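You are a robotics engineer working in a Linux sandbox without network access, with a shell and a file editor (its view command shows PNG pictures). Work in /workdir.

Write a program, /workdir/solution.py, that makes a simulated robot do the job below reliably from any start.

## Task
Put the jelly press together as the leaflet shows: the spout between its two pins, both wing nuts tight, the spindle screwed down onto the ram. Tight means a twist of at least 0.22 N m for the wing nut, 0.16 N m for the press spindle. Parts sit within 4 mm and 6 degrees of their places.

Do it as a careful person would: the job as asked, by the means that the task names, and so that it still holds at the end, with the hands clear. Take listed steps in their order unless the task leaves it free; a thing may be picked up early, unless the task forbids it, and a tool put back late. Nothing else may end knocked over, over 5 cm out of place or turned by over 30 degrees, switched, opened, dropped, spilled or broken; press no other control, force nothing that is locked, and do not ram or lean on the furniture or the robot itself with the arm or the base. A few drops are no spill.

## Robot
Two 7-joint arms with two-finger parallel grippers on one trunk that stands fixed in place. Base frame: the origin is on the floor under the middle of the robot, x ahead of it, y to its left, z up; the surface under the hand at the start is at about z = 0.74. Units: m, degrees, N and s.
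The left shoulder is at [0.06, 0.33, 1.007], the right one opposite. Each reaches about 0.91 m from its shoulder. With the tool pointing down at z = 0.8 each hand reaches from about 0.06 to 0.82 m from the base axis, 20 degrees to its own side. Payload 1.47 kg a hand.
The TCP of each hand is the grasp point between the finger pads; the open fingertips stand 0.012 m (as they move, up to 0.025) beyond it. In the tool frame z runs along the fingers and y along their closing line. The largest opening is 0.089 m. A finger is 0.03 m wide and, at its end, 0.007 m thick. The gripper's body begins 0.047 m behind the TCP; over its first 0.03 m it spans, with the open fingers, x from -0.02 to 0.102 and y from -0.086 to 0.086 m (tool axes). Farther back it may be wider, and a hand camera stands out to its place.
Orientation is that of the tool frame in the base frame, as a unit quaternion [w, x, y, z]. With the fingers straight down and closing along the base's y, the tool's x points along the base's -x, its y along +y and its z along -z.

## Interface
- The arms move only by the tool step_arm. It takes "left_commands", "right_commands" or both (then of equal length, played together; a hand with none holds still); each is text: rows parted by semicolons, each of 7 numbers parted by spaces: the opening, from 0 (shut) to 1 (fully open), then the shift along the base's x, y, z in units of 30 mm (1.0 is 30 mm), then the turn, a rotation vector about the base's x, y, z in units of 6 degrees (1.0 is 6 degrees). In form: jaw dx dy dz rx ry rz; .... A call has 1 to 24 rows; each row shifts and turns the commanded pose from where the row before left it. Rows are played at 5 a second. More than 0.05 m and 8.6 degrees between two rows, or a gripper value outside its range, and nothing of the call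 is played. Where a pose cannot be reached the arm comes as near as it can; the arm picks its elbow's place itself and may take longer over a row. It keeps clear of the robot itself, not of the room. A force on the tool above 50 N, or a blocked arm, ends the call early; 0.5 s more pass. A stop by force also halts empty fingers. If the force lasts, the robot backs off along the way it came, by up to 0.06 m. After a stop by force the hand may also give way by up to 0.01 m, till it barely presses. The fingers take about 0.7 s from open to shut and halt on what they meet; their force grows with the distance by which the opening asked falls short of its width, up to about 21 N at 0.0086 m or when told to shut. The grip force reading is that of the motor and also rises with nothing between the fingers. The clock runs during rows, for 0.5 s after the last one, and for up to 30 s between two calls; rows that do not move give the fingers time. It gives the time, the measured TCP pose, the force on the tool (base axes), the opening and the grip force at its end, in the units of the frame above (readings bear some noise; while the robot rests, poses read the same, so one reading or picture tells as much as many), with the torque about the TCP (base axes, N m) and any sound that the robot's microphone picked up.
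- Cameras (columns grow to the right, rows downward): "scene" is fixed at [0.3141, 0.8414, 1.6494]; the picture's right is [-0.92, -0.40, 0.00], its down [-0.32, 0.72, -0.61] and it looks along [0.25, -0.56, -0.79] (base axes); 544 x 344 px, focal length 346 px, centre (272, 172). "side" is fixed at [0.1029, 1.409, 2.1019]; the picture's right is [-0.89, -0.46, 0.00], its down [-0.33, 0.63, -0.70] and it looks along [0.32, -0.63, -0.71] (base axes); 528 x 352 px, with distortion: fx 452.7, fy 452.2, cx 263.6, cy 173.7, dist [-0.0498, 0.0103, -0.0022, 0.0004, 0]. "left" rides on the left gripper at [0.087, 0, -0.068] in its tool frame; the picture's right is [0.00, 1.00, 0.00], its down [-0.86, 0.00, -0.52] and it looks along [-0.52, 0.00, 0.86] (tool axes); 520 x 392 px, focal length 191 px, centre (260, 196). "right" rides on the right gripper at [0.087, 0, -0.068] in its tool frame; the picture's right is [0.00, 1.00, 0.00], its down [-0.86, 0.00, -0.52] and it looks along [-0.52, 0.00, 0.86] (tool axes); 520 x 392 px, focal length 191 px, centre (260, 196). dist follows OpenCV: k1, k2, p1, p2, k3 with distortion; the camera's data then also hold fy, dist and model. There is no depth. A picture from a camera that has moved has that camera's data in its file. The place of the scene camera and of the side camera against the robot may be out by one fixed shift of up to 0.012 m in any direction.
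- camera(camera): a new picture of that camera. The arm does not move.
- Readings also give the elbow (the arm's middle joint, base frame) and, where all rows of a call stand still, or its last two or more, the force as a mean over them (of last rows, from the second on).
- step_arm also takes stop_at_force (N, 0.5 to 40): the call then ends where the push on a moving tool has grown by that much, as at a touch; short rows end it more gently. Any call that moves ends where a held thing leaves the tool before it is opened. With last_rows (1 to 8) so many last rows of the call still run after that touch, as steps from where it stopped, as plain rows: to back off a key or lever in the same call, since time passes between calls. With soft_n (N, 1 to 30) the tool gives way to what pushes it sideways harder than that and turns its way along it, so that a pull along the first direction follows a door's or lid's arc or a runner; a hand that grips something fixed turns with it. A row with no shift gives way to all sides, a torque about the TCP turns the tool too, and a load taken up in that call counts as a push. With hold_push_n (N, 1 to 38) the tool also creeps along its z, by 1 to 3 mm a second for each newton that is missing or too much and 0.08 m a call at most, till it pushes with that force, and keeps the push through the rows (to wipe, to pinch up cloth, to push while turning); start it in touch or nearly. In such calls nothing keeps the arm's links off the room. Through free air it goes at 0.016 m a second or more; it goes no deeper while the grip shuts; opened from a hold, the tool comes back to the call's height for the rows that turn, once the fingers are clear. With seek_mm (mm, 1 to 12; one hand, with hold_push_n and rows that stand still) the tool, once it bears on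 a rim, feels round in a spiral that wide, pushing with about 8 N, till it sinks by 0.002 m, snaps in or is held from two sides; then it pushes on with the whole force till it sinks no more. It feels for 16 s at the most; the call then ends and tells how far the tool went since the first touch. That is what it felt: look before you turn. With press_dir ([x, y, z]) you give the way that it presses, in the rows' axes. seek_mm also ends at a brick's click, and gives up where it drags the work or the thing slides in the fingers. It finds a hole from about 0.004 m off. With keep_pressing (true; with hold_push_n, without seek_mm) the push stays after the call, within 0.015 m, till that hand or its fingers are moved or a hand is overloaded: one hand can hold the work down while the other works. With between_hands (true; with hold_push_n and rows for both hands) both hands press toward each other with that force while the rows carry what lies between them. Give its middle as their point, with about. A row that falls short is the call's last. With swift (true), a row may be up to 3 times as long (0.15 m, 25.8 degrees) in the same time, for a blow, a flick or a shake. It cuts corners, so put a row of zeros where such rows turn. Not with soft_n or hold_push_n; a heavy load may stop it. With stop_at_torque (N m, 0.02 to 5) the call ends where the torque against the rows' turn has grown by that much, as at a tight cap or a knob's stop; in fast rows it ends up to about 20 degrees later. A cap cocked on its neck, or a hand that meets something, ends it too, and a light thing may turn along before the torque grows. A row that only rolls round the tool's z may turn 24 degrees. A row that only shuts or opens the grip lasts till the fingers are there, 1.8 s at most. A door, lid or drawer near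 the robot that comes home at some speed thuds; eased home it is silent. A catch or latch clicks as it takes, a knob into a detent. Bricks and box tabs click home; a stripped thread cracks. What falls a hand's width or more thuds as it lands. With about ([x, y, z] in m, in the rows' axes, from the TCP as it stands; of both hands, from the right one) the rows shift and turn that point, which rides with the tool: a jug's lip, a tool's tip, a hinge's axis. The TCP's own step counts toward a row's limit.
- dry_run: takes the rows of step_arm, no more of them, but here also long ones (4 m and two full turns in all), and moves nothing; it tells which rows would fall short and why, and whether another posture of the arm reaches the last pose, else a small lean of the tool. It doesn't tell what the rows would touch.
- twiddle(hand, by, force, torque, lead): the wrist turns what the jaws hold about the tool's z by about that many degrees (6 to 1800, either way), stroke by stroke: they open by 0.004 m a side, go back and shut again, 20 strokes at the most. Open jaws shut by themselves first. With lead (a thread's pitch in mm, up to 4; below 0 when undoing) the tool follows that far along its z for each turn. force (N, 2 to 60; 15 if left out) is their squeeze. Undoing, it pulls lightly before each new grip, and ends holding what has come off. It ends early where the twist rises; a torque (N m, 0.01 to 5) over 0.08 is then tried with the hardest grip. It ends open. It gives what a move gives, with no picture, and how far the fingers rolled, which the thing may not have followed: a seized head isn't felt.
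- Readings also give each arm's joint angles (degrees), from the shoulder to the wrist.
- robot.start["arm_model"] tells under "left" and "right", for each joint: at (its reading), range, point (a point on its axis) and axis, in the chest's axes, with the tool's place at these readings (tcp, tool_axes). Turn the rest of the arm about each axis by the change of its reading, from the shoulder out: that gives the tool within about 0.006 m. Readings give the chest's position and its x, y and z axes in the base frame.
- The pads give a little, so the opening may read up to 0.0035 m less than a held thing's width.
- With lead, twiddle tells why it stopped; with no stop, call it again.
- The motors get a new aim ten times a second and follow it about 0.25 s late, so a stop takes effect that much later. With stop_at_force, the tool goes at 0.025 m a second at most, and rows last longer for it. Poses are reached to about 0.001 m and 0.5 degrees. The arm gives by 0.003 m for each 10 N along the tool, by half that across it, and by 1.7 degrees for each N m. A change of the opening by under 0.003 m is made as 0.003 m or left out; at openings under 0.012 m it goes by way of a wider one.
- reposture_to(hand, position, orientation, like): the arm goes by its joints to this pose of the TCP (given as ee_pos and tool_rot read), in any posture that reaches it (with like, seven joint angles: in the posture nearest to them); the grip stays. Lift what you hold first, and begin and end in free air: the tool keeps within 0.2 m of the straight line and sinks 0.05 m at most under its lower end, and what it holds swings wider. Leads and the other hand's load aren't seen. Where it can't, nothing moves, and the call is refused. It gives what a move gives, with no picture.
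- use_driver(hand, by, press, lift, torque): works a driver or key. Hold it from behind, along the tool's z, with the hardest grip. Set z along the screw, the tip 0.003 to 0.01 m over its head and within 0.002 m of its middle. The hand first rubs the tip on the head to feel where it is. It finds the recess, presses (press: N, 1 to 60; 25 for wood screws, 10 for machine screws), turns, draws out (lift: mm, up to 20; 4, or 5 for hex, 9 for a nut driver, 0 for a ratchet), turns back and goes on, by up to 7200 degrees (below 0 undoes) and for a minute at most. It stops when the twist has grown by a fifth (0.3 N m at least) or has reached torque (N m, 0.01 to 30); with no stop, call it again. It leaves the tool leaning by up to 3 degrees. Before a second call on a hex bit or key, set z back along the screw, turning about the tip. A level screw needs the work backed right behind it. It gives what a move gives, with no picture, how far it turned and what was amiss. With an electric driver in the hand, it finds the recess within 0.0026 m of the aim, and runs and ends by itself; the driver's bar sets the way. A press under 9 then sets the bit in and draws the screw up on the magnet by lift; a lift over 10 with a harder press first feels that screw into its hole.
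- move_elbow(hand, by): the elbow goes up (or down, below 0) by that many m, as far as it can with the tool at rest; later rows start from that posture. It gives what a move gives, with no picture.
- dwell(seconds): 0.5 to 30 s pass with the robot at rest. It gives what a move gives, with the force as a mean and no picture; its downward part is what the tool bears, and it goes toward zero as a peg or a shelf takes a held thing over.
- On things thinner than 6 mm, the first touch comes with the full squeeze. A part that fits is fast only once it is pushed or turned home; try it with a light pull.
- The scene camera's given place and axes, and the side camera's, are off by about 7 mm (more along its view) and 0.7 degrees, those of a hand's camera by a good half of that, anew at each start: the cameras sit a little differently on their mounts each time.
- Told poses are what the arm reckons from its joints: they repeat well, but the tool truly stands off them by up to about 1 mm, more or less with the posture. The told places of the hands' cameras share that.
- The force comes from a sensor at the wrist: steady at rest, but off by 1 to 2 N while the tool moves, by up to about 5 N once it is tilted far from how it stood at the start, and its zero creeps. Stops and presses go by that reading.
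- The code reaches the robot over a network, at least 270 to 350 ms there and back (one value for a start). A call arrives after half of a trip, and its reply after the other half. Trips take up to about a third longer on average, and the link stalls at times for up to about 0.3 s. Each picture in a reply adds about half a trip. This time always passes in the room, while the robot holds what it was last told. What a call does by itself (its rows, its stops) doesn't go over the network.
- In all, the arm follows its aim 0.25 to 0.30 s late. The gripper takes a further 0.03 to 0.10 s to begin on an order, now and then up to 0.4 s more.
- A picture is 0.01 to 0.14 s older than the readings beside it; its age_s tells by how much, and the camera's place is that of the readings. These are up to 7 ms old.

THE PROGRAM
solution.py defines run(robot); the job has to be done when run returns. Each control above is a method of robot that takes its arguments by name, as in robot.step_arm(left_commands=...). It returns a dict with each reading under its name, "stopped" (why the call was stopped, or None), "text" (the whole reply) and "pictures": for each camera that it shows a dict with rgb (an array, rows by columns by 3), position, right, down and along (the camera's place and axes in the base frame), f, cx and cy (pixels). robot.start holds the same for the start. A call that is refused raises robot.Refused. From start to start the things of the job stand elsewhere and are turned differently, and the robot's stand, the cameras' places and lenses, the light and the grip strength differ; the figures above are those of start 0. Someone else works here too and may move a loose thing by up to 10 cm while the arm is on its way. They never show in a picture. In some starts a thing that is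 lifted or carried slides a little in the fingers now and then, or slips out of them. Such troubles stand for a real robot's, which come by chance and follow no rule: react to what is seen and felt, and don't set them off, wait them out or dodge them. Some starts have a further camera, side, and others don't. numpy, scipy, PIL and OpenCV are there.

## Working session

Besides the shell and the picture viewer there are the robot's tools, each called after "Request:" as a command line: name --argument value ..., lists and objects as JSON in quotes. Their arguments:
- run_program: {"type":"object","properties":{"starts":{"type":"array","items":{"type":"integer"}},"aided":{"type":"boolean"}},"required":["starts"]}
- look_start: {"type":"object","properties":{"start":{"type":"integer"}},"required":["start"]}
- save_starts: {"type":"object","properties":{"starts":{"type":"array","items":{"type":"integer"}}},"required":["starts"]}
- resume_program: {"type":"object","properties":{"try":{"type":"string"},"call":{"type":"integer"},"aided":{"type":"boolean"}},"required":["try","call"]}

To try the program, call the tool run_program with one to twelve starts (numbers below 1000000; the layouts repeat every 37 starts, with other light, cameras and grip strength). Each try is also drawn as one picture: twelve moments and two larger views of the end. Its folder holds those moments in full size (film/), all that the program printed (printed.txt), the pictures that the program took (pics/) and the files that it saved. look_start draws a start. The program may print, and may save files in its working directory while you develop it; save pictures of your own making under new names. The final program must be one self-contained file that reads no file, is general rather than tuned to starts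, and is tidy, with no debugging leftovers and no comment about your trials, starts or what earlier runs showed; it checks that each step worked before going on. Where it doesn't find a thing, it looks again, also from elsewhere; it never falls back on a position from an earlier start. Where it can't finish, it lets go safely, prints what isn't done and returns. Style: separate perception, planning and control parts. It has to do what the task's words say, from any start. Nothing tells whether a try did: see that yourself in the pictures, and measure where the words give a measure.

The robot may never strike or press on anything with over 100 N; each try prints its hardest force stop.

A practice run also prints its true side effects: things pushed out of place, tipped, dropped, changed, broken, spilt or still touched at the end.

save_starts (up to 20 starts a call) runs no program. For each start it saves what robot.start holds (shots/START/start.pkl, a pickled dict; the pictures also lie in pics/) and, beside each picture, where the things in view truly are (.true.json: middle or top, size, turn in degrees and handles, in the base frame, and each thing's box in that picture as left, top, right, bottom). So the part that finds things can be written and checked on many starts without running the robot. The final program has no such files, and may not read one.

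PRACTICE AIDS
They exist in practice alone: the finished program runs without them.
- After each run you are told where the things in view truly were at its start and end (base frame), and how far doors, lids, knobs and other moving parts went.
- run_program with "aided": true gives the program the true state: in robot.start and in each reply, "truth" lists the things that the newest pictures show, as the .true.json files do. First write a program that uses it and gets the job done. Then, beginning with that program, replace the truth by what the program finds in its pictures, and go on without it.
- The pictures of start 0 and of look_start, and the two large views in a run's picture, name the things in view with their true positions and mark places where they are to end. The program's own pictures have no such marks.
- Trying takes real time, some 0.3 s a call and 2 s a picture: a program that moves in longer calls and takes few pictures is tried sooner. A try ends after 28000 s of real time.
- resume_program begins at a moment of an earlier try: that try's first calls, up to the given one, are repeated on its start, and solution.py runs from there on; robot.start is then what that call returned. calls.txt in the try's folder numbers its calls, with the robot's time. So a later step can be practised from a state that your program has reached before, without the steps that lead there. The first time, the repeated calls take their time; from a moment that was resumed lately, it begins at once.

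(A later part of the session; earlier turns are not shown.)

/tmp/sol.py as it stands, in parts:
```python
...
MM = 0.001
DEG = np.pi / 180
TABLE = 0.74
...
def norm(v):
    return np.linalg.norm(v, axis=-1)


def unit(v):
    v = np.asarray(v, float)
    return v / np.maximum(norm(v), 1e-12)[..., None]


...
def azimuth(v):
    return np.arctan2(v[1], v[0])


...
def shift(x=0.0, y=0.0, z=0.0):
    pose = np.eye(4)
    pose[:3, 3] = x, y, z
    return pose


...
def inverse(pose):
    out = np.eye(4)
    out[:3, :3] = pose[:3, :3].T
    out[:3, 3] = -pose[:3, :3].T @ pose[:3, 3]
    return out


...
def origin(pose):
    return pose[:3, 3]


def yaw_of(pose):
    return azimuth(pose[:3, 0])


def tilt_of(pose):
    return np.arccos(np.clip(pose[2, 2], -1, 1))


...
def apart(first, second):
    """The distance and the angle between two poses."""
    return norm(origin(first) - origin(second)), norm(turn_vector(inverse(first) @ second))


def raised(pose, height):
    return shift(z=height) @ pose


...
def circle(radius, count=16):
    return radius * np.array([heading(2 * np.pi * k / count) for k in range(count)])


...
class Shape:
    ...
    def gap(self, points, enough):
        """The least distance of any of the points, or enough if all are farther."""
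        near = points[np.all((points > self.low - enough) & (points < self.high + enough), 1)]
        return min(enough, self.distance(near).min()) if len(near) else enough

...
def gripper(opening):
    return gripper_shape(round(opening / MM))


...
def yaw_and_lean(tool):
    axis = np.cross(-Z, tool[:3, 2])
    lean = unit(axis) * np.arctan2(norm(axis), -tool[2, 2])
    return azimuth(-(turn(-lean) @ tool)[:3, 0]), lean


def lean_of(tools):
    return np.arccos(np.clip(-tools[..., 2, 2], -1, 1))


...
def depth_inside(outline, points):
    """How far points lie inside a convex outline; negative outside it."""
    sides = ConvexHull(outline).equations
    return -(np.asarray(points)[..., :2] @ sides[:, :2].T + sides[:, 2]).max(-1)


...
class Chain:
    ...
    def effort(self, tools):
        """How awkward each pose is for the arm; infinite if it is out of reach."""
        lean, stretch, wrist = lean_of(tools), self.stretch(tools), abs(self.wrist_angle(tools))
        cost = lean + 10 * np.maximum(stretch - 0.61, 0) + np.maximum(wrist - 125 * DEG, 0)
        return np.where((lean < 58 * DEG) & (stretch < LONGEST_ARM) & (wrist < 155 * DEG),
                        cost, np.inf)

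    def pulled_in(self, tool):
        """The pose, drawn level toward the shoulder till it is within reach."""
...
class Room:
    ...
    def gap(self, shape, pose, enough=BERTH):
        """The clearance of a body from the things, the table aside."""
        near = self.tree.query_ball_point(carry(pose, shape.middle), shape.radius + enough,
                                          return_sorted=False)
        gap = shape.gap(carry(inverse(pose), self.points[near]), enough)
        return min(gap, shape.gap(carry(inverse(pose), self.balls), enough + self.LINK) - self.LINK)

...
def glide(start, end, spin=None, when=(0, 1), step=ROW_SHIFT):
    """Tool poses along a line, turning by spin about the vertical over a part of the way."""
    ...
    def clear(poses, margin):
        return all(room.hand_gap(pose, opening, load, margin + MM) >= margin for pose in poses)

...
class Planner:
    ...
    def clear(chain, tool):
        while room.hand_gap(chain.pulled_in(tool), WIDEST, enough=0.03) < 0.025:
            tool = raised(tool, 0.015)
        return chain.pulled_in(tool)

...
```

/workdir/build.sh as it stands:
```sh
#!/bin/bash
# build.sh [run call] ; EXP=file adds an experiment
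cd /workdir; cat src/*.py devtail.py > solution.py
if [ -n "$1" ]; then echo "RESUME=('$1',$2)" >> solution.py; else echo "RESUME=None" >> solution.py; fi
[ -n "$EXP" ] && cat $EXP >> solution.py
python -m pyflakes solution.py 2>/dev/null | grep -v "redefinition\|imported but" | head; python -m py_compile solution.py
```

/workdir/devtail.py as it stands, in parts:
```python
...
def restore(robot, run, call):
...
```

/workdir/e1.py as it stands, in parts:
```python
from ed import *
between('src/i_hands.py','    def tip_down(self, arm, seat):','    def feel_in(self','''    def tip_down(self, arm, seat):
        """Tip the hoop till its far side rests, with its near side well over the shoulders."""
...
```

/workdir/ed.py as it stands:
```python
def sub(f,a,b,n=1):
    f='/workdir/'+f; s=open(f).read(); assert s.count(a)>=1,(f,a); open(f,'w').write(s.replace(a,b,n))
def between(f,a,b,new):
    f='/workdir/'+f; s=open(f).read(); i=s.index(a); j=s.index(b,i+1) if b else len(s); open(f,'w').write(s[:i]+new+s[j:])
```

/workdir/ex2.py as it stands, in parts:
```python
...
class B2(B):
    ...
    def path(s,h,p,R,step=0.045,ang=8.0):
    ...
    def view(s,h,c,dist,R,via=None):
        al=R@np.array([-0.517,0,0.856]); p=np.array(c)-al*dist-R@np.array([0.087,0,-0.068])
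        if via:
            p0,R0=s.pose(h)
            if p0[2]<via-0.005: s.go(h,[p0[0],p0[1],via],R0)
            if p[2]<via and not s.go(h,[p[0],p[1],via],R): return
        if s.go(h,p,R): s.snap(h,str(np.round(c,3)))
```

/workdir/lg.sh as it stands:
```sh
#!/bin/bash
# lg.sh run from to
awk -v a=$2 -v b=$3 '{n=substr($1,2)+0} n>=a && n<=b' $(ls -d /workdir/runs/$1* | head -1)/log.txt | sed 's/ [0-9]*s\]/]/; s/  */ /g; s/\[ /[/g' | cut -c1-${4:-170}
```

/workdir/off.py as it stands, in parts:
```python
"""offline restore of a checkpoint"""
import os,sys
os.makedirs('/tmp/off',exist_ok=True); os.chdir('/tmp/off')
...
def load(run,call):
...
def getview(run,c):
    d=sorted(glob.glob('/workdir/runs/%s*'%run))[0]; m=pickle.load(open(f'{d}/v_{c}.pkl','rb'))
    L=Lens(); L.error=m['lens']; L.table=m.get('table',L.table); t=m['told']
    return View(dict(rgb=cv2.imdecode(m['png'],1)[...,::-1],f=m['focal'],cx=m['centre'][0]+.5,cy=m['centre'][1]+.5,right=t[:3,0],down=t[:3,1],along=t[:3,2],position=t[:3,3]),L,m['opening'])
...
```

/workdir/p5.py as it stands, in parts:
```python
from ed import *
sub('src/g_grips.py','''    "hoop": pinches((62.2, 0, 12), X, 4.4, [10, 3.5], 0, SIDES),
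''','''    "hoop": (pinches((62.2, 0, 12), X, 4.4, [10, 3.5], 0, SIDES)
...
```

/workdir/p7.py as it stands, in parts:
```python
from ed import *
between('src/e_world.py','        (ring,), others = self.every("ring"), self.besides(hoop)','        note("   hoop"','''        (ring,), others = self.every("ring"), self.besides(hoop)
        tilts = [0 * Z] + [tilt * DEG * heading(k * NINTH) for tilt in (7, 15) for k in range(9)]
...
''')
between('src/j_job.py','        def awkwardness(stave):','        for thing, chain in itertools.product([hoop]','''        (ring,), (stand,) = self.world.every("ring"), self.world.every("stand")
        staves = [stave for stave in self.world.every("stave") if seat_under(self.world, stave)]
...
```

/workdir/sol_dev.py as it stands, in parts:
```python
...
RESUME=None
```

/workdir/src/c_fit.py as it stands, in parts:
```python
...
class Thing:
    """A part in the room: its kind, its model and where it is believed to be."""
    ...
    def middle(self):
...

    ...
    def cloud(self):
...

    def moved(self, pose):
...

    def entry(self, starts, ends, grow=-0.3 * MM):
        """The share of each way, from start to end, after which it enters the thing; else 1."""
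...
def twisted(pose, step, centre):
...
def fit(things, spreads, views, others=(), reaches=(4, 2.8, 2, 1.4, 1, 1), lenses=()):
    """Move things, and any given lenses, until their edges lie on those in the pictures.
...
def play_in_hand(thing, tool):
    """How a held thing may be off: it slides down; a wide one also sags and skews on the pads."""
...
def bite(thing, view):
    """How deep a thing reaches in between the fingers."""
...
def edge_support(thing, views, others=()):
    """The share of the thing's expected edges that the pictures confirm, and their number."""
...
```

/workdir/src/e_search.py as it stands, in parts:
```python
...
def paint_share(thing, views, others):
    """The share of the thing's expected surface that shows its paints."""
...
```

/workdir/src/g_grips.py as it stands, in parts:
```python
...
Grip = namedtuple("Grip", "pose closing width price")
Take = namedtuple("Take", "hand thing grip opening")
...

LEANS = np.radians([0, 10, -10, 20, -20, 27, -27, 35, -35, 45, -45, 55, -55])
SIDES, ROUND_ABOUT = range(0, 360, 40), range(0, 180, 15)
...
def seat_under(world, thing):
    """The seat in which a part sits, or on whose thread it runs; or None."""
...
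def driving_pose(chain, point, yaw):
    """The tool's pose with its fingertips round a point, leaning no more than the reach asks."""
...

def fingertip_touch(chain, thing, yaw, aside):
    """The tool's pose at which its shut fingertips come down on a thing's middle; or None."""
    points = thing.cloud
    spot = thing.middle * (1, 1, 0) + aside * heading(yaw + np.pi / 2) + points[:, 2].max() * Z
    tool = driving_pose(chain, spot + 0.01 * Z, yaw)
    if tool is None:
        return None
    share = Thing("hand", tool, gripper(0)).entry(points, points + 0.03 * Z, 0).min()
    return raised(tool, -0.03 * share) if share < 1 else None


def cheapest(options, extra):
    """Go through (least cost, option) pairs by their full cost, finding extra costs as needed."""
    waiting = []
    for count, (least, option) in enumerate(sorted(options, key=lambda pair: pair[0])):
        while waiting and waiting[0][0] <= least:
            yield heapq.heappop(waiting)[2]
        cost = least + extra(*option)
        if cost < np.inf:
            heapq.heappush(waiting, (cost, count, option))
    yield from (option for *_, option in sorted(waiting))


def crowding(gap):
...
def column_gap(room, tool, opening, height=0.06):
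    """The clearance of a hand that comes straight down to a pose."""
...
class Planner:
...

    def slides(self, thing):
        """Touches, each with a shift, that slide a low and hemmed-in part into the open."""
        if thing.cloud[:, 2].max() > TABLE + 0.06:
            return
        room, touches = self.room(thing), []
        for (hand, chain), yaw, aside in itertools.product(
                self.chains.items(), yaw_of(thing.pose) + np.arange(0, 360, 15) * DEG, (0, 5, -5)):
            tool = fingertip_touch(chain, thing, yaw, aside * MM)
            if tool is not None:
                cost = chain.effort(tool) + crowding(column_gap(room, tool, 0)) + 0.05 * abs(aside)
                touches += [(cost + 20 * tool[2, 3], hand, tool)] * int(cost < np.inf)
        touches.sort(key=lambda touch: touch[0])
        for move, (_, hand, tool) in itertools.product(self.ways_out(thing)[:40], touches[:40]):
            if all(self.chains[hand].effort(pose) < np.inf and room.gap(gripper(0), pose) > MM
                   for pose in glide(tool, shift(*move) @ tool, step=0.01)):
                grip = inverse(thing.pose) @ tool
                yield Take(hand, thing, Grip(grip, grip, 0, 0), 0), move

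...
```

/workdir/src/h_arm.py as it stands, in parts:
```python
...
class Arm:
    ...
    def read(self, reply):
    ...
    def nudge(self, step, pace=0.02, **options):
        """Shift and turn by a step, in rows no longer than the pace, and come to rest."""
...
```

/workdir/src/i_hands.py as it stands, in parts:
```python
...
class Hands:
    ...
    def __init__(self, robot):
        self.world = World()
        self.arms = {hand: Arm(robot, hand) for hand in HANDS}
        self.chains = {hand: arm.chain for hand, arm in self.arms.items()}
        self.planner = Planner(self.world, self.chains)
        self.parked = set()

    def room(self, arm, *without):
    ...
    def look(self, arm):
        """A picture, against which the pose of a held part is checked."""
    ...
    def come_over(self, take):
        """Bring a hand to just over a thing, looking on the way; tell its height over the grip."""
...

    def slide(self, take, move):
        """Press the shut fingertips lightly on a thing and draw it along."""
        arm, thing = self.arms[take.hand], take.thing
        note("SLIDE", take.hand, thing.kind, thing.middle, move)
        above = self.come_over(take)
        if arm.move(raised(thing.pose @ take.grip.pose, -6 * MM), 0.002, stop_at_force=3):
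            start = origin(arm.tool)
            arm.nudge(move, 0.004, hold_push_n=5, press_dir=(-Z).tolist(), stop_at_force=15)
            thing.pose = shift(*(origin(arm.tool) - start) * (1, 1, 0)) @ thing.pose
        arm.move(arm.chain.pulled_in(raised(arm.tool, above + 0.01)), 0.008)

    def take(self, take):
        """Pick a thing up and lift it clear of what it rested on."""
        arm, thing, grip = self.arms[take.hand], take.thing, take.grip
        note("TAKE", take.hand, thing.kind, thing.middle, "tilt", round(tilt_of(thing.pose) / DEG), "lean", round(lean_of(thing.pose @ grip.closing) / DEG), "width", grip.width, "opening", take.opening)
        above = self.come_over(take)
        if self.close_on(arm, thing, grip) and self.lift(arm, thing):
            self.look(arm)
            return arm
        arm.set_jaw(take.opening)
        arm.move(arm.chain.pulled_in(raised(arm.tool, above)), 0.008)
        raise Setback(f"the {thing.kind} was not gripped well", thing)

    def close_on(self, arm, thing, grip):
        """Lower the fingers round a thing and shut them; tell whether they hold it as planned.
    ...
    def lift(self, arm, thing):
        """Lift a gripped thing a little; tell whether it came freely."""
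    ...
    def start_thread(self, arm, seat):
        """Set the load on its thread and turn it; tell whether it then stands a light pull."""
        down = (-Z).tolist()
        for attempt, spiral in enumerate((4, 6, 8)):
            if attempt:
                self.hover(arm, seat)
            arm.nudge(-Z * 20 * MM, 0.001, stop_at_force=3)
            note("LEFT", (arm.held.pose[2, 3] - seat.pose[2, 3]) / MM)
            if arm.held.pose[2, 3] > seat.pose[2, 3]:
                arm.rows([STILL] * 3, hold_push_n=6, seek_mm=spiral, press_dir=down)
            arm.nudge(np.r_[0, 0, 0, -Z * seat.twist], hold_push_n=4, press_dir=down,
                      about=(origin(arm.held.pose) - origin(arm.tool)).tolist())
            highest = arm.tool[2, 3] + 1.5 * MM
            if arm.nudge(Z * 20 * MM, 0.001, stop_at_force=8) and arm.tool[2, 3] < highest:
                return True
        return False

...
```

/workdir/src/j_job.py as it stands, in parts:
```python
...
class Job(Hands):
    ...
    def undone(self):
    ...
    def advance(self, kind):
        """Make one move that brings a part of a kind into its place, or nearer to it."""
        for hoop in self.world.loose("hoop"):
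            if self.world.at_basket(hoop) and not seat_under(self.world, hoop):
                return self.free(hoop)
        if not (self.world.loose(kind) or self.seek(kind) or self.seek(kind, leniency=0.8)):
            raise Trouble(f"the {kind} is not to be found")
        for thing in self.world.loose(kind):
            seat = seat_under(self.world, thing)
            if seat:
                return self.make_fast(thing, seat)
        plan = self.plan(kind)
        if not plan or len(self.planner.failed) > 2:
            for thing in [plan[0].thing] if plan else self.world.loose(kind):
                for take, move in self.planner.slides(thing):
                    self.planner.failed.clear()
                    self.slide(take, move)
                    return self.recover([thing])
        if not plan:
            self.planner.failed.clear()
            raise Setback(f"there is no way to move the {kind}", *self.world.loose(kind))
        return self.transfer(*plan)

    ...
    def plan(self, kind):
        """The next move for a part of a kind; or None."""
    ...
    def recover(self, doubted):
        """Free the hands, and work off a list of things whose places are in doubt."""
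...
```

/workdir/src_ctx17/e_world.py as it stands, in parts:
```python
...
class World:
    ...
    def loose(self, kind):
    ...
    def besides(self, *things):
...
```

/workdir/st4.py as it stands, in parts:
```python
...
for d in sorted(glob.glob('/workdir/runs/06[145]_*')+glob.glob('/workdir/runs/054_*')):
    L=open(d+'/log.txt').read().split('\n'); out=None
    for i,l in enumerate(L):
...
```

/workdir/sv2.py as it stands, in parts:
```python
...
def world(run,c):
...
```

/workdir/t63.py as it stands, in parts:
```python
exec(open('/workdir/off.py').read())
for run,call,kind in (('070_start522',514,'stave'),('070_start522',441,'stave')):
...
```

View /workdir/v/a.png

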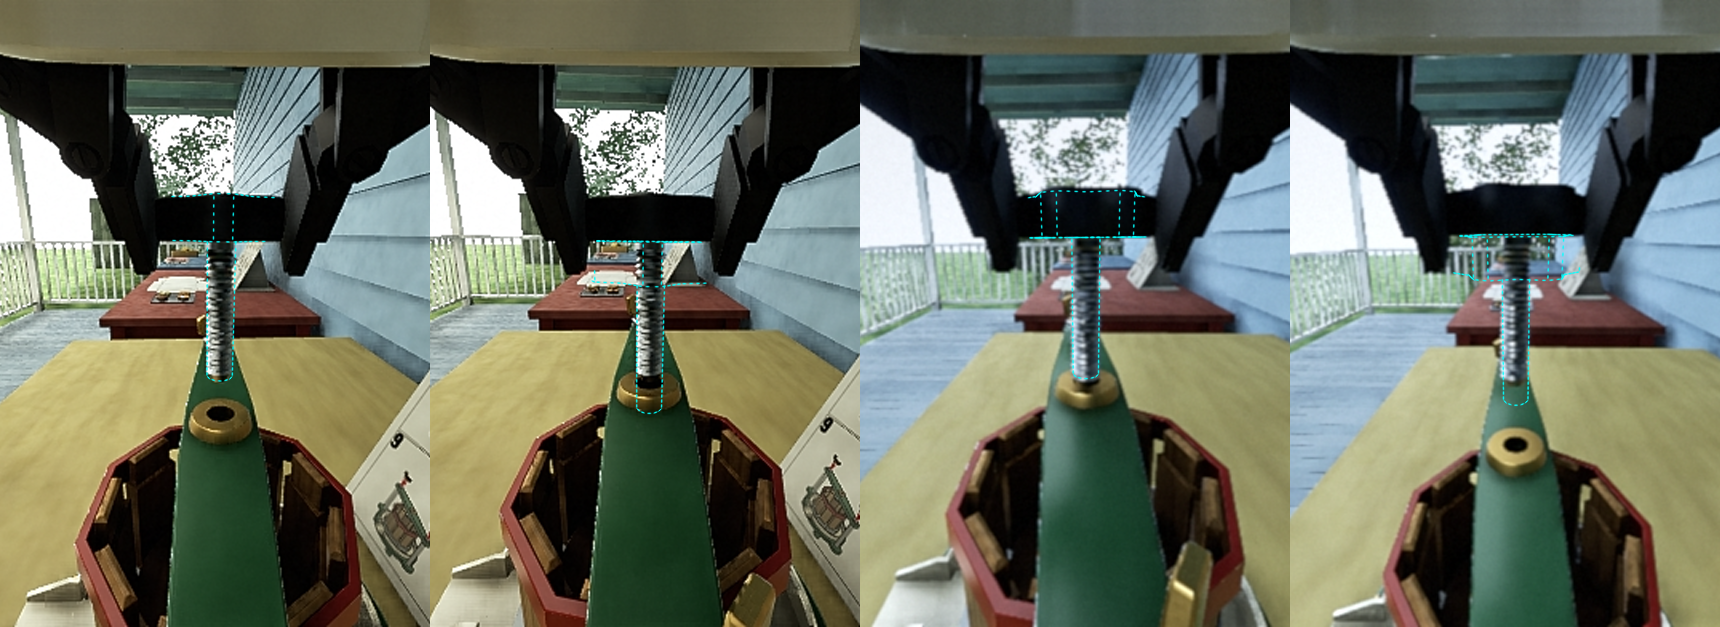

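```bash
cd /workdir; grep -n "^def merit" -B22 -A22 src/e_search.py | cut -d- -f2- | cut -c1-130; sed -n 8,22p src/e_search.py; grep -h "inhand.*MOVED" runs/06[1-9]*/log.txt runs/07*/log.txt | awk '{print $4}' | sort | uniq -c;  grep -H "inhand.*MOVED" runs/06[1-9]*/log.txt runs/07*/log.txt | sed 's/runs\///; s/\/log.txt//; s/  */ /g; s/\[ /[/g' | awk '{gsub(/[\[\]]/,""); d=sqrt($7*$7+$8*$8+$9*$9); if (d>7) print}' | cut -c1-100
```

```text
def paint_share(thing, views, others):
    """The share of the thing's expected surface that shows its paints."""
    faces, normals = (column[:300] for column in thing.shape.faces)
    points, normals = carry(thing.pose, faces), normals @ thing.pose[:3, :3].T
    marks = [np.zeros(3)]
    for view in views:
        front = points[np.sum(unit(view.eye - points) * normals, 1) > 0.3]
        shown = front[view.shows(front, [other for other in others if other is not thing])]
        marks.append(view.paint(KINDS[thing.kind].paints, view.project(shown)[0]))
    return np.concatenate(marks).mean()


def exposure(thing, views, others):
    """The largest share of a thing that any one of the views would show."""
    points = carry(thing.pose, thing.shape.faces.points[:60])
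    others = [other for other in others if other is not thing]
    return max((view.shows(points, others).mean() for view in views
                if norm(view.eye - thing.middle) < 0.35 + 6 * thing.shape.radius), default=0)


212:def merit(thing, views, others):
    return edge_support(thing, views, others)[0] * np.sqrt(paint_share(thing, views, others))


def pin_marks(stand, views, others):
    """How much the places of the stand's pins stand out from its plate in some pictures."""
    pins, marks = prism(PINS, 34, 39), [np.zeros(1)]
    points = np.array([carry(stand.pose @ turn(Z * angle * DEG), pins) for angle in (0, 6, -6)])
    for view in views:
        on, left, right = view.sample(view.rgb, view.project(points)[0], cv2.INTER_CUBIC)
        mark = np.minimum(norm(on - left), norm(on - right)) / (0.15 + (left + right).mean(-1) / 2)
        marks.append((mark / (mark + 0.3))[view.shows(points, others).all(0)])
    return np.concatenate(marks).mean()


def lying(thing):
    return tilt_of(thing.pose) > 5 * DEG


def freedom(thing):
    """How a loose thing may be moved in a fit to pictures from several sides."""
    if lying(thing):
        return LOOSE
# is round); the turns in which it rests on a flat top; the least merit at which it is believed.
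Kind = namedtuple("Kind", "count paints symmetry rests least")
UPRIGHT = np.zeros(3)
KINDS = {
    "stand": Kind(1, ("green",), 1, (UPRIGHT,), 0.25),
    "yoke": Kind(1, ("green",), 2, (UPRIGHT,), 0.25),
    "ring": Kind(1, ("grey", "black"), 9, (UPRIGHT,), 0.25),
    "rack": Kind(1, ("walnut",), 2, (UPRIGHT,), 0.25),
    "board": Kind(1, ("walnut",), 1, (UPRIGHT,), 0.25),
    "hoop": Kind(1, ("red",), 9, (UPRIGHT,), 0.25),
    "pan": Kind(1, ("white",), 1, (UPRIGHT,), 0.17),
    "stave": Kind(9, ("oak",), 2, (UPRIGHT, X * 90 * DEG, Y * 90 * DEG), 0.37),
    "ram": Kind(1, ("walnut", "oak"), 0, (UPRIGHT, X * 111 * DEG), 0.25),
    "spindle": Kind(1, ("black", "grey"), 6, (X * 90 * DEG,), 0.25),
    "washer": Kind(2, ("white", "grey"), 0, (UPRIGHT,), 0.45),
      7 hoop
     45 nut
     70 pan
     10 ram
      7 ring
     50 spindle
     99 stave
     23 washer
      3 yoke
061_start440:361 86s inhand stave 0.380 0.490 -6. -0.1 5.7 0. -0.6 -0.  MOVED
064_start408:71 57s inhand pan 0.100 0.390 0.6 -3.7 10.8 -2.7 0.8 0.1 MOVED
064_start408:154 61s inhand pan 0.160 0.280 -0. 3.8 32.1 -9. 0.3 -0.  MOVED
064_start408:189 79s inhand pan 0.290 0.340 0.3 0.4 9.7 5. 1.2 0.1 MOVED
064_start411:73 57s inhand pan 0.130 0.360 0.5 -4.9 7.1 -0.2 -1. 0.5 MOVED
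064_start411:833 129s inhand nut 0.220 0.370 -0. 0.2 14.8 -0. -0. 0. MOVED
064_start411:839 129s inhand nut 0.230 0.340 0.1 0.2 14.7 -0. -0. 0. MOVED
064_start411:845 129s inhand nut 0.120 0.210 0.1 0.1 11.5 -0. 0. -0. MOVED
064_start411:851 130s inhand nut 0.190 0.300 0. 0.1 8.6 0. 0. -0. MOVED
064_start411:863 130s inhand nut 0.200 0.250 -0.1 0.1 8.  0. -0. -0. MOVED
064_start422:762 131s inhand nut 0.430 0.530 -0.1 -0.1 11.5 0. 0. -0. MOVED
064_start422:768 131s inhand nut 0.390 0.440 -0.1 -0. 10.  0. -0. -0. MOVED
064_start439:66 63s inhand pan 0.240 0.420 -0.8 -4.6 6.2 0.2 -1.1 0.  MOVED
065_start466:69 45s inhand pan 0.080 0.270 0.6 -1.5 15.9 9.8 -0.1 -0.2 MOVED
065_start466:81 50s inhand pan 0.170 0.230 0.2 5.1 9.2 -2.1 -0.3 -0.3 MOVED
068_start451:491 107s inhand ram 0.310 0.430 0.3 -0.1 14.9 0. 0.3 -0.  MOVED
068_start458:113 90s inhand ring 0.190 0.700 -0. 0.4 8.3 -3.5 -0.1 -0.  MOVED
068_start458:284 108s inhand stave 0.360 0.580 0. -0. 8.6 0. 0. 0. MOVED
069_start456:481 11s inhand hoop 0.140 0.750 0. 0.5 7.  -3.5 0.1 0.  MOVED
069_start456:974 40s inhand spindle 0.230 0.610 -2.5 -0. 7.  0. -0. -0. MOVED
070_start520:98 75s inhand ring 0.180 0.650 -0. 0.7 7.8 -4.2 0.1 -0.1 MOVED
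070_start520:340 98s inhand stave 0.320 0.400 0. 0. 11.3 0. 0. 0. MOVED
070_start522:334 118s inhand stave 0.600 0.640 -2.6 0.2 14.3 -0. -0. 0. MOVED
070_start522:341 119s inhand stave 0.570 0.630 -2.6 0.1 13.8 -0. -0. 0. MOVED
070_start526:110 66s inhand ring 0.250 0.780 0.1 -0.8 7.7 4.2 0. -0.  MOVED
070_start550:998 139s inhand spindle 0.330 0.420 9.3 -0.1 10.2 -0. -1.5 -0.  MOVED
070_start554:918 192s inhand nut 0.600 0.670 -6.2 0.5 5.  -0. 0. 0. MOVED
071_start522:583 39s inhand stave 0.230 0.310 -8.1 0. 5.2 0. -0. -0. MOVED
071_start522:644 44s inhand hoop 0.120 0.630 -0.2 -0.6 7.8 4. 0.4 -0.1 MOVED
072_start553:1056 86s inhand spindle 0.600 0.700 11. 0.1 10.7 -0. 1.5 -0.  MOVED
```

```bash
cd /workdir; cat > t64.py <<'E'
exec(open('/workdir/off.py').read())
import re
def note(*a): pass
def check(thing, view, others, power):
    play = play_in_hand(thing, view.tool)
    def support(trial):
        return edge_support(trial, [view], others)[0] * (bite(trial, view) > least_bite)
    least_bite = min(1.5 * MM, bite(thing, view) - MM)
    sags = np.arange(-3 if thing.kind == "spindle" else -1, 5.1, 0.5)
    trials = [thing.moved(twisted(thing.pose, play[:, :2] @ (-drop, sag), thing.middle))
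              for drop in np.arange(-2, 15, 1.5) for sag in (sags if norm(play[3:, 1]) > 0.5 * DEG else [0])]
    steady, trials = thing.moved(thing.pose), sorted(trials, key=support)[-3:]
    fit([steady], [play * 0.3], [view], others, (2, 1.4, 1, 1))
    for trial in trials: fit([trial], [play], [view], others, (4, 2.8, 2, 1.4, 1, 1))
    slid = max(trials, key=support)
    return support(steady), support(slid), paint_share(steady,[view],others), paint_share(slid,[view],others), norm(slid.middle-thing.middle)/MM
rows=[]
for d in sorted(glob.glob('/workdir/runs/06[4-9]*')+glob.glob('/workdir/runs/07*')):
    for l in open(d+'/log.txt'):
        m=re.match(r'\[(\d+) \d+s\] inhand (\w+).*MOVED',l)
        if not m: continue
        c,kind=int(m[1]),m[2]; run=os.path.basename(d)
        try: v=getview(run,c)
        except Exception: continue
        T=[Thing(k,p) for k,p in pickle.load(open(f'{d}/v_{c}.pkl','rb'))['things']]
        t=min((x for x in T if x.kind==kind),key=lambda x:norm(x.middle-origin(v.tool)))
        r=check(t,v,[x for x in T if x is not t],0)
        rows.append((run,c,kind,*r))
pickle.dump(rows,open('/workdir/t64.pkl','wb'))
print(len(rows))
for r in rows:
    if r[7]>6 or r[6]<0.93*r[5]: print(r[0],r[1],r[2],'edge %.2f %.2f paint %.2f %.2f d %.1f'%r[3:], 'LOWER'*int(r[6]<0.93*r[5]))
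E
OMP_NUM_THREADS=1 timeout 570 python t64.py
```

```text
268
064_start408 71 pan edge 0.10 0.39 paint 0.87 0.91 d 11.4 
064_start408 154 pan edge 0.16 0.31 paint 0.64 0.88 d 24.3 
064_start408 189 pan edge 0.29 0.34 paint 0.84 0.87 d 9.7 
064_start408 308 ring edge 0.23 0.74 paint 0.62 0.74 d 6.3 
064_start411 73 pan edge 0.13 0.36 paint 0.83 0.87 d 8.7 
064_start411 833 nut edge 0.22 0.27 paint 0.61 0.69 d 7.3 
064_start411 869 nut edge 0.26 0.28 paint 0.71 0.66 d 2.3 LOWER
064_start416 808 nut edge 0.17 0.23 paint 0.79 0.66 d 5.0 LOWER
064_start422 304 stave edge 0.60 0.70 paint 0.46 0.39 d 5.4 LOWER
064_start422 768 nut edge 0.39 0.39 paint 0.60 0.43 d 2.3 LOWER
064_start425 159 stave edge 0.50 0.57 paint 0.69 0.63 d 3.6 LOWER
064_start425 410 stave edge 0.52 0.56 paint 0.33 0.24 d 3.8 LOWER
064_start425 683 washer edge 0.06 0.09 paint 0.01 0.00 d 0.9 LOWER
064_start425 817 nut edge 0.41 0.57 paint 0.62 0.48 d 2.2 LOWER
064_start439 66 pan edge 0.24 0.42 paint 0.77 0.80 d 7.8 
064_start439 656 washer edge 0.22 0.64 paint 0.29 0.00 d 3.4 LOWER
064_start439 737 nut edge 0.45 0.53 paint 0.41 0.35 d 1.8 LOWER
065_start463 671 nut edge 0.48 0.52 paint 0.41 0.36 d 2.3 LOWER
065_start465 289 stave edge 0.56 0.68 paint 0.43 0.33 d 2.8 LOWER
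065_start465 589 washer edge 0.22 0.67 paint 0.86 0.77 d 1.9 LOWER
065_start466 69 pan edge 0.08 0.27 paint 0.79 0.91 d 16.0 
065_start466 71 pan edge 0.11 0.33 paint 0.84 0.89 d 6.6 
065_start466 81 pan edge 0.17 0.23 paint 0.90 0.91 d 10.5 
065_start472 453 hoop edge 0.14 0.76 paint 0.38 0.54 d 6.3 
068_start451 374 stave edge 0.67 0.76 paint 0.11 0.09 d 1.9 LOWER
068_start451 491 ram edge 0.31 0.43 paint 0.54 0.71 d 14.9 
068_start456 163 stave edge 0.46 0.64 paint 0.76 0.70 d 3.7 LOWER
068_start457 352 stave edge 0.46 0.51 paint 0.59 0.54 d 2.8 LOWER
068_start457 355 stave edge 0.47 0.54 paint 0.59 0.54 d 2.3 LOWER
068_start458 113 ring edge 0.19 0.70 paint 0.69 0.81 d 8.3 
068_start458 284 stave edge 0.36 0.58 paint 0.83 0.76 d 8.6 LOWER
068_start497 935 nut edge 0.56 0.60 paint 0.54 0.46 d 1.7 LOWER
069_start456 481 hoop edge 0.14 0.75 paint 0.42 0.53 d 7.1 
069_start456 974 spindle edge 0.23 0.61 paint 0.81 0.89 d 7.4 
070_start520 62 pan edge 0.14 0.31 paint 0.73 0.76 d 6.9 
070_start520 98 ring edge 0.18 0.65 paint 0.61 0.80 d 7.8 
070_start520 340 stave edge 0.32 0.40 paint 0.80 0.78 d 11.3 
070_start522 334 stave edge 0.60 0.64 paint 0.78 0.84 d 14.6 
070_start522 341 stave edge 0.57 0.63 paint 0.82 0.80 d 14.1 
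070_start526 110 ring edge 0.25 0.78 paint 0.61 0.72 d 7.8 
070_start526 964 spindle edge 0.32 0.62 paint 0.73 0.67 d 1.6 LOWER
070_start528 234 stave edge 0.39 0.44 paint 0.72 0.66 d 3.8 LOWER
070_start533 388 stave edge 0.64 0.70 paint 0.53 0.47 d 1.9 LOWER
070_start550 998 spindle edge 0.33 0.42 paint 0.75 0.56 d 13.8 LOWER
070_start554 918 nut edge 0.60 0.67 paint 0.75 0.76 d 8.0 
071_start522 583 stave edge 0.23 0.31 paint 0.60 0.53 d 9.7 LOWER
071_start522 644 hoop edge 0.12 0.63 paint 0.28 0.54 d 7.8 
072_start553 1056 spindle edge 0.60 0.70 paint 0.70 0.63 d 15.3 LOWER
```

```bash
cd /workdir; for x in "070_start520 333 352" "070_start522 326 350" "068_start451 488 504" "070_start554 915 935" "071_start522 575 595" "068_start458 280 296"; do set -- $x; echo == $1; ./lg.sh $1 $2 $3 200 | grep "inhand\|LEFT\|off \|LOST\|SEATED\|force on" | sed 's/{.*} p/p/; s/ F .*stopped/ stopped/' | cut -c1-95; done
```

```text
== 070_start520
[338] inhand stave 0.620 0.630 [0. -0. 0.1] [0. -0. -0.] 
[340] inhand stave 0.320 0.400 [0. 0. 11.3] [0. 0. 0.] MOVED
[340] off [1.162 -0.598 108.644] [0.063 -0.138 0.115]
[343] inhand stave 0.500 0.500 [-0. 0. -0.] [-0. -0. 0.] 
[343] off [-0.364 0.075 33.475] [0.06 -0.145 0.248]
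[346] inhand stave 0.520 0.510 [-0. 0. -0.] [0. -0. 0.] 
[346] off [-0.036 0.139 18.046] [-0.038 -0.127 -0.348]
[348] . l 17x[0. 0. -22.1 0. 0. 0. ] p [613.6 266.4 883. ] stopped in row 8 (left hand): the fo
[348] LEFT 11.944
[351] . l 15x[0. 0. -19. 0. 0. 0.] p [613.9 266.1 882.9] stopped in row 5 (left hand): the forc
[351] LEFT 11.845
== 070_start522
[328] inhand stave 0.560 0.570 [-0. -0. 0.] [0. -0. -0.] 
[330] inhand stave 0.680 0.700 [-0. -0. 0.] [0. -0. -0.] 
[330] off [0.22 0.391 135.496] [0.156 -0.374 0.358]
[332] . l 24x[-0.7 -0.1 -114.9 0.1 0.1 0.1] p [685.3 301.8 851.4] stopped in row 22 (left hand)
[334] inhand stave 0.600 0.640 [-2.6 0.2 14.3] [-0. -0. 0.] MOVED
[334] off [-0.073 -1.238 29.092] [-0.377 -0.101 -0.082]
[337] inhand stave 0.620 0.650 [0. 0. -0.] [-0. -0. 0.] 
[337] off [1.292 -0.289 20.704] [0.102 0.05 -0.099]
[339] . l 6x[0.2 0.2 -16.4 0.1 -0.1 -0. ] p [685. 301.6 851.5] stopped in row 4 (left hand): th
[341] inhand stave 0.570 0.630 [-2.6 0.1 13.8] [-0. -0. 0.] MOVED
[341] off [-0.949 0.259 15.154] [-0.063 0.019 -0.1 ]
[344] inhand stave 0.590 0.590 [0. 0. -0.] [-0. 0. 0.] 
[344] off [0.341 -0.118 3.896] [-0.054 0.006 -0.089]
[346] . l 8x[0. 0. -8.1 0. 0. 0. ] p [685.2 301.1 851.3] stopped in row 7 (left hand): the forc
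[346] LEFT 0.087
== 068_start451
[491] inhand ram 0.310 0.430 [0.3 -0.1 14.9] [0. 0.3 -0. ] MOVED
[493] inhand ram 0.460 0.640 [0.3 0. 4.8] [-0. -0.3 -0. ] MOVED
[493] off [0.901 -0.109 154.147] [-0.614 -0.254 -0.061]
[496] inhand ram 0.630 0.630 [0.1 -0. 0. ] [-0. 0. 0.] 
[496] off [0.389 0.315 101.55 ] [0.119 -0.034 0.007]
[499] inhand ram 0.580 0.590 [-0. -0. -0.] [0. -0. 0.] 
[499] off [-1.245 -0.199 85.106] [-0.069 0.412 -0.022]
[501] . l 24x[0. 0. -89.8 0. 0. 0. ] p [607.2 320.1 904.8] stopped in row 23 (left hand): the f
[501] LEFT 0.302
[504] SEATED ram True [0.02 -0.003 -0.001] [-0. 0.002 0. ]
== 070_start554
[916] inhand nut 0.530 0.530 [-0. 0. -0.1] [-0. -0. -0.] 
[918] inhand nut 0.600 0.670 [-6.2 0.5 5. ] [-0. 0. 0.] MOVED
[918] off [0.538 65.764 89.992] [-0.155 -0.044 -0.193]
[921] inhand nut 0.640 0.650 [0. -0. -0.] [-0. 0. 0.] 
[921] off [-0.373 13.792 18.67 ] [-0.098 -0.098 -0.166]
[924] inhand nut 0.640 0.640 [0. -0. -0.] [0. 0. -0.] 
[924] off [0.153 4.615 6.525] [0.235 -0.077 0.424]
[926] LEFT -6.784
== 071_start522
[580] inhand stave 0.370 0.360 [-0. -0. -0.] [0. 0. 0.] 
[583] inhand stave 0.230 0.310 [-8.1 0. 5.2] [0. -0. -0.] MOVED
[583] off [0.047 -0.033 204.164] [0.081 -0.039 -0.182]
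[586] inhand stave 0.350 0.350 [-0. -0. -0.] [0. -0. -0.] 
[586] off [-0.282 0.358 19.685] [-0.124 0.07 0.074]
[589] inhand stave 0.360 0.340 [-0. -0. 0.] [0. -0. 0.] 
[589] off [0.315 0.072 4.365] [-0.129 0.073 0.06 ]
[591] LEFT -4.181
== 068_start458
[284] inhand stave 0.360 0.580 [0. -0. 8.6] [0. 0. 0.] MOVED
[287] inhand stave 0.650 0.660 [-0. 0. 0.] [0. -0. 0.] 
[287] off [0.67 0.331 120.229] [-0.078 -0.2 -0.435]
[290] inhand stave 0.670 0.680 [-0. 0. 0.] [-0. -0. 0.] 
[290] off [-0.131 0.251 34.37 ] [0.181 0.096 0.061]
[293] inhand stave 0.680 0.690 [-0. 0. 0.] [0. -0. 0.] 
[293] off [0.183 -0.056 17.615] [-0.117 -0.293 0.098]
[295] . l 18x[0. 0. -22.5 0. 0. 0. ] p [411.2 610.3 869. ] stopped in row 15 (left hand): the f
[295] LEFT 0.414
```

```bash
cd /workdir; python - <<'E'
from ed import sub, between
sub('src/e_world.py','''        def support(trial):
            return edge_support(trial, [view], others)[0] * (bite(trial, view) > least_bite)

        least_bite = min(1.5 * MM, bite(thing, view) - MM)
''','''        def support(trial):
            possible = bite(trial, view) > least_bite and apart(trial.pose, thing.pose)[0] < most
            return edge_support(trial, [view], others)[0] * possible

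        least_bite = min(1.5 * MM, bite(thing, view) - MM)
        most = 10 * MM if thing.kind == "spindle" else np.inf       # less than its knob's height
''')
sub('src/i_hands.py','if arm.held.pose[2, 3] > seat.pose[2, 3]:','if attempt or arm.held.pose[2, 3] > seat.pose[2, 3]:')
between('src/g_grips.py','def fingertip_touch(','def cheapest(','''def pusher(chain, thing, way, yaw, aside, height):
    """The tool's pose with its shut fingers just behind a part that they are to push; or None."""
    points, back = thing.cloud, way * (thing.shape.radius + 0.025)
    spot = (thing.middle - back + aside * np.cross(Z, way)) * (1, 1, 0)
    tool = driving_pose(chain, spot + (points[:, 2].min() + height) * Z, azimuth(way) + yaw)
    if tool is None:
        return None
    share = Thing("hand", tool, gripper(0)).entry(points, points - back, 0).min()
    return shift(*back * share - way * RUN_UP) @ tool if share < 1 else None


''')
sub('src/g_grips.py','''LEANS = np.radians''','''RUN_UP = 5 * MM           # how far behind a part the fingers come down to push it
LEANS = np.radians''')
between('src/g_grips.py','    def slides(self, thing):',None,'''    def push(self, thing):
        """A hand's place behind a low, hemmed-in part and the shift that frees it; or None."""
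        room, options = self.room(thing), []
        for (price, move), (hand, chain), yaw, aside, height in itertools.product(
                self.ways_out(thing), self.chains.items(), np.arange(4) * np.pi / 2,
                (0, 6 * MM, -6 * MM), (2.5 * MM, 10 * MM)):
            tool = pusher(chain, thing, unit(move), yaw, aside, height)
            if tool is not None and room.gap(gripper(0), tool, 2 * MM) > MM:
                cost = price + chain.effort(tool) + 30 * (abs(aside) + height)
                options.append((cost, (hand, tool, move + unit(move) * RUN_UP)))

        def extra(hand, tool, move):
            return crowding(column_gap(self.room(), tool, 0)) + max(
                self.chains[hand].effort(pose) + crowding(room.gap(gripper(0), pose, 6 * MM))
                for pose in glide(tool, shift(*move) @ tool, step=0.01))

        for hand, tool, move in cheapest([pair for pair in options if pair[0] < np.inf], extra):
            grip = inverse(thing.pose) @ tool
            return Take(hand, thing, Grip(grip, grip, 0, 0), 0), move
        return None

    def ways_out(self, thing):
        """Free level shifts that give a low part clearly more room, each with its cost."""
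        others, points = self.world.besides(thing), thing.cloud[::1 + len(thing.cloud) // 300]
        around, tree = self.room(thing).points, cKDTree(points[:, :2])
        around = around[norm(around - thing.middle) < 0.3]

        def crowd(move):
            gaps = tree.query((around - move)[:, :2], distance_upper_bound=0.03)[0]
            return np.sum(np.maximum(0.03 - gaps, 0))

        now = crowd(0 * Z)
        for way in circle(0.2, 72) if now and points[:, 2].max() < TABLE + 0.06 else ():
            shares = np.min([other.entry(points, points + way, -1.5 * MM) for other in others], 0)
            moves = np.arange(0.1, shares[shares > 0].min(initial=1), 0.1)[:, None] * way
            costs = [crowd(move) / now + 2.5 * norm(move)
                     + (depth_inside(self.world.outline, points + move).min() < 0.03)
                     for move in moves]
            if min(costs, default=1) < 0.9:
                yield min(costs), moves[np.argmin(costs)]
''')
between('src/i_hands.py','    def slide(self, take, move):','    def take(self','''    def push(self, take, move):
        """Lower the shut fingers behind a thing and push it gently along."""
        arm, thing = self.arms[take.hand], take.thing
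        note("PUSH", take.hand, thing.kind, thing.middle, move)
        above = self.come_over(take)
        if not arm.move(thing.pose @ take.grip.pose, 0.004, stop_at_force=3):
            start = origin(arm.tool) + unit(move) * RUN_UP
            arm.nudge(move, 0.005, stop_at_force=6)
            thing.pose = shift(*(origin(arm.tool) - start) * (1, 1, 0)) @ thing.pose
            arm.nudge(-unit(move) * 3 * MM)
        arm.move(arm.chain.pulled_in(raised(arm.tool, above)), 0.008)

''')
sub('src/j_job.py','''            for thing in [plan[0].thing] if plan else self.world.loose(kind):
                for take, move in self.planner.slides(thing):
                    self.planner.failed.clear()
                    self.slide(take, move)
                    return self.recover([thing])
''','''            stuck = [plan[0].thing] if plan else self.world.loose(kind)
            for take, move in filter(None, map(self.planner.push, stuck)):
                self.planner.failed.clear()
                self.push(take, move)
                return self.recover([take.thing])
''')
E
cat > t62.py <<'E'
exec(open('/workdir/off.py').read())
for run,call,kind in (('070_start522',514,'stave'),('070_start522',441,'stave'),('070_start553',712,'nut'),('070_start553',726,'nut')):
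    job=load(run,call)
    for t in job.world.loose(kind):
        t0=time.process_time()
        print(run,call,t.middle,tilt_of(t.pose)/DEG, yaw_of(t.pose)/DEG)
        p=job.planner.push(t)
        if p:
            take,move=p
            tool=t.pose@take.grip.pose
            print('  ',take.hand,origin(tool),yaw_and_lean(tool)[0]/DEG,lean_of(tool)/DEG,move)
        print('  ',time.process_time()-t0)
E
OMP_NUM_THREADS=1 python t62.py
```

```text
070_start522 514 [ 0.451 -0.192  0.746] 89.99999484156466 88.79923840588806
   right [ 0.383 -0.192  0.767] 180.0 0.0 [0.125 0.    0.   ]
   1.2714981879999998
070_start522 441 [ 0.447 -0.206  0.753] 93.92394100864617 -101.92064605393655
   right [ 0.517 -0.193  0.775] -175.00000000000003 0.0 [-0.045 -0.004  0.   ]
   4.812230619
070_start553 712 [ 0.565 -0.073  0.751] 8.537736462515939e-07 104.7487784820688
   left [ 0.56  -0.113  0.775] -105.0 1.2074182697257333e-06 [0.027 0.101 0.   ]
   10.840532429
070_start553 726 [ 0.566 -0.072  0.751] 8.537736462515939e-07 108.55820047305318
   left [ 0.561 -0.112  0.775] -105.0 1.2074182697257333e-06 [0.027 0.101 0.   ]
   10.505727456999999
```

```bash
cd /workdir; cat > exp_push.py <<'E'

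def experiment(robot):
    job = restore(robot, *RESUME)
    kind = job.undone()[0]
    for _ in range(4):
        try: job.advance(kind)
        except Setback as s:
            print("Setback", s); job.recover(list(s.things))
        print([(t.middle.round(3), round(tilt_of(t.pose)/DEG)) for t in job.world.loose(kind)])
        if any(seat_under(job.world, t) for t in job.world.loose(kind)): break
E
EXP=exp_push.py ./build.sh 070_start553 712
```

```text
(no output)
```

Request:
resume_program --try "070_start553" --call 712

```text
start 553: the program ran to its end; ended at 1813 s after 56 calls; force stops 0; side effects: none; picture: runs/073_start553/film.png
truly, at the start (base frame, m): jelly press stand middle [0.692, 0.278, 0.835], turned -92.0 degrees; juice pan middle [0.515, 0.635, 0.75], turned 103.0 degrees; socket ring middle [0.746, 0.508, 0.749], turned -2.0 degrees; oak stave middle [0.566, 0.096, 0.787], turned -37.0 degrees; oak stave middle [0.763, 0.065, 0.787], turned -177.0 degrees; oak stave middle [0.518, 0.2, 0.787], turned 146.0 degrees; oak stave middle [0.616, -0.222, 0.787], turned 153.0 degrees; oak stave middle [0.648, 0.101, 0.787], turned -153.0 degrees; oak stave middle [0.375, 0.041, 0.787], turned 49.0 degrees; oak stave middle [0.459, 0.24, 0.787], turned -89.0 degrees; oak stave middle [0.487, 0.153, 0.787], turned -156.0 degrees; oak stave middle [0.51, 0.095, 0.787], turned -163.0 degrees; basket hoop middle [0.651, -0.022, 0.748], turned -84.0 degrees; wooden ram middle [0.747, 0.681, 0.788], turned -41.0 degrees; press yoke middle [0.405, 0.234, 0.751], turned 92.0 degrees; thick washer middle [0.551, -0.15, 0.758], turned -90.0 degrees
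truly, at the end (base frame, m): jelly press stand middle [0.692, 0.278, 0.835], turned -92.0 degrees; juice pan middle [0.677, 0.278, 0.782], turned -92.0 degrees; socket ring middle [0.695, 0.278, 0.785], turned -92.0 degrees; oak stave middle [0.745, 0.257, 0.827], turned -112.0 degrees; oak stave middle [0.685, 0.334, 0.827], turned -172.0 degrees; oak stave middle [0.637, 0.28, 0.827], turned 88.0 degrees; oak stave middle [0.681, 0.223, 0.827], turned 168.0 degrees; oak stave middle [0.746, 0.295, 0.827], turned 108.0 degrees; oak stave middle [0.723, 0.325, 0.827], turned -32.0 degrees; oak stave middle [0.649, 0.243, 0.827], turned -52.0 degrees; oak stave middle [0.651, 0.316, 0.827], turned 48.0 degrees; basket hoop middle [0.692, 0.28, 0.865], turned 28.0 degrees; wooden ram middle [0.692, 0.279, 0.842], turned -103.0 degrees; press yoke middle [0.693, 0.277, 0.911], turned -93.0 degrees; thick washer middle [0.688, 0.165, 0.918], turned 179.0 degrees; thick washer middle [0.697, 0.389, 0.918], turned 170.0 degrees
[(array([ 0.579, -0.044,  0.751]), 0)]
[(array([0.696, 0.389, 0.938]), 0)]
```

```bash
cd /workdir; EXP=exp_push.py ./build.sh 070_start522 514
```

```text
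(no output)
```

Request:
resume_program --try "070_start522" --call 514

```text
start 522: the program ran to its end; ended at 1601 s after 100 calls; force stops 0; side effects: none; picture: runs/074_start522/film.png
truly, at the start (base frame, m): jelly press stand middle [0.567, 0.142, 0.835], turned -91.0 degrees; juice pan middle [0.496, 0.621, 0.75], turned -85.0 degrees; socket ring middle [0.588, 0.416, 0.749], turned -162.0 degrees; oak stave middle [0.428, 0.03, 0.787], turned 121.0 degrees; oak stave middle [0.54, -0.058, 0.787], turned -124.0 degrees; oak stave middle [0.72, 0.011, 0.787], turned 151.0 degrees; oak stave middle [0.381, 0.034, 0.787], turned -91.0 degrees; oak stave middle [0.542, -0.177, 0.787], turned 172.0 degrees; oak stave middle [0.7, -0.256, 0.787], turned 161.0 degrees; oak stave middle [0.468, -0.346, 0.787], turned -127.0 degrees; oak stave middle [0.534, -0.37, 0.787], turned -93.0 degrees; oak stave middle [0.51, -0.015, 0.787], turned 175.0 degrees; basket hoop middle [0.653, -0.099, 0.748], turned -98.0 degrees; wooden ram middle [0.8, 0.534, 0.788], turned 60.0 degrees; press yoke middle [0.391, 0.224, 0.751], turned -104.0 degrees; thick washer middle [0.501, -0.25, 0.758], turned -90.0 degrees
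truly, at the end (base frame, m): jelly press stand middle [0.567, 0.142, 0.835], turned -91.0 degrees; juice pan middle [0.553, 0.142, 0.782], turned -91.0 degrees; socket ring middle [0.568, 0.144, 0.785], turned -11.0 degrees; oak stave middle [0.558, 0.197, 0.827], turned -171.0 degrees; oak stave middle [0.596, 0.19, 0.827], turned -30.0 degrees; oak stave middle [0.595, 0.093, 0.827], turned 29.0 degrees; oak stave middle [0.607, 0.379, 0.787], turned -140.0 degrees; oak stave middle [0.525, 0.178, 0.827], turned -131.0 degrees; oak stave middle [0.524, 0.107, 0.827], turned 129.0 degrees; oak stave middle [0.62, 0.123, 0.827], turned -111.0 degrees; oak stave middle [0.557, 0.087, 0.827], turned 170.0 degrees; basket hoop middle [0.653, -0.099, 0.748], turned -98.0 degrees; wooden ram middle [0.8, 0.534, 0.788], turned 60.0 degrees; press yoke middle [0.391, 0.224, 0.751], turned -104.0 degrees; wing nut middle [0.385, -0.245, 0.755], turned 113.0 degrees; press spindle middle [0.791, -0.181, 0.764], turned -54.0 degrees
[(array([ 0.572, -0.192,  0.745]), 90)]
Setback the stave was not gripped well
[(array([ 0.572, -0.205,  0.748]), 92)]
[(array([ 0.672, -0.205,  0.746]), 90)]
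[(array([0.608, 0.377, 0.788]), 0)]
```

```bash
cd /workdir; python - <<'E'
from ed import sub, between
sub('src/g_grips.py','''        around = around[norm(around - thing.middle) < 0.3]
''','''        around = around[(norm(around - thing.middle) < 0.3)
                        & (around[:, 2] > points[:, 2].min() + 2 * MM)]
''')
sub('src/i_hands.py','''        self.parked = set()
''','''        self.parked, self.misses = set(), 0
''')
sub('src/i_hands.py','''        if self.close_on(arm, thing, grip) and self.lift(arm, thing):
            self.look(arm)
            return arm
''','''        if self.close_on(arm, thing, grip) and self.lift(arm, thing):
            self.misses = 0
            self.look(arm)
            return arm
        self.misses += 1
''')
sub('src/j_job.py','''        if not plan or len(self.planner.failed) > 2:
            stuck = [plan[0].thing] if plan else self.world.loose(kind)
            for take, move in filter(None, map(self.planner.push, stuck)):
                self.planner.failed.clear()
''','''        if not plan or self.misses > 1:
            stuck = [plan[0].thing] if plan else self.world.loose(kind)
            for take, move in filter(None, map(self.planner.push, stuck)):
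                self.planner.failed, self.misses = [], 0
''')
E
python final.py /tmp/sol.py; python lint.py /tmp/sol.py; ./build.sh; tail -1 solution.py
```

```text
24 lines dropped; 2817 lines; long: []
unused def run 2814
undefined set()
RESUME=None
```

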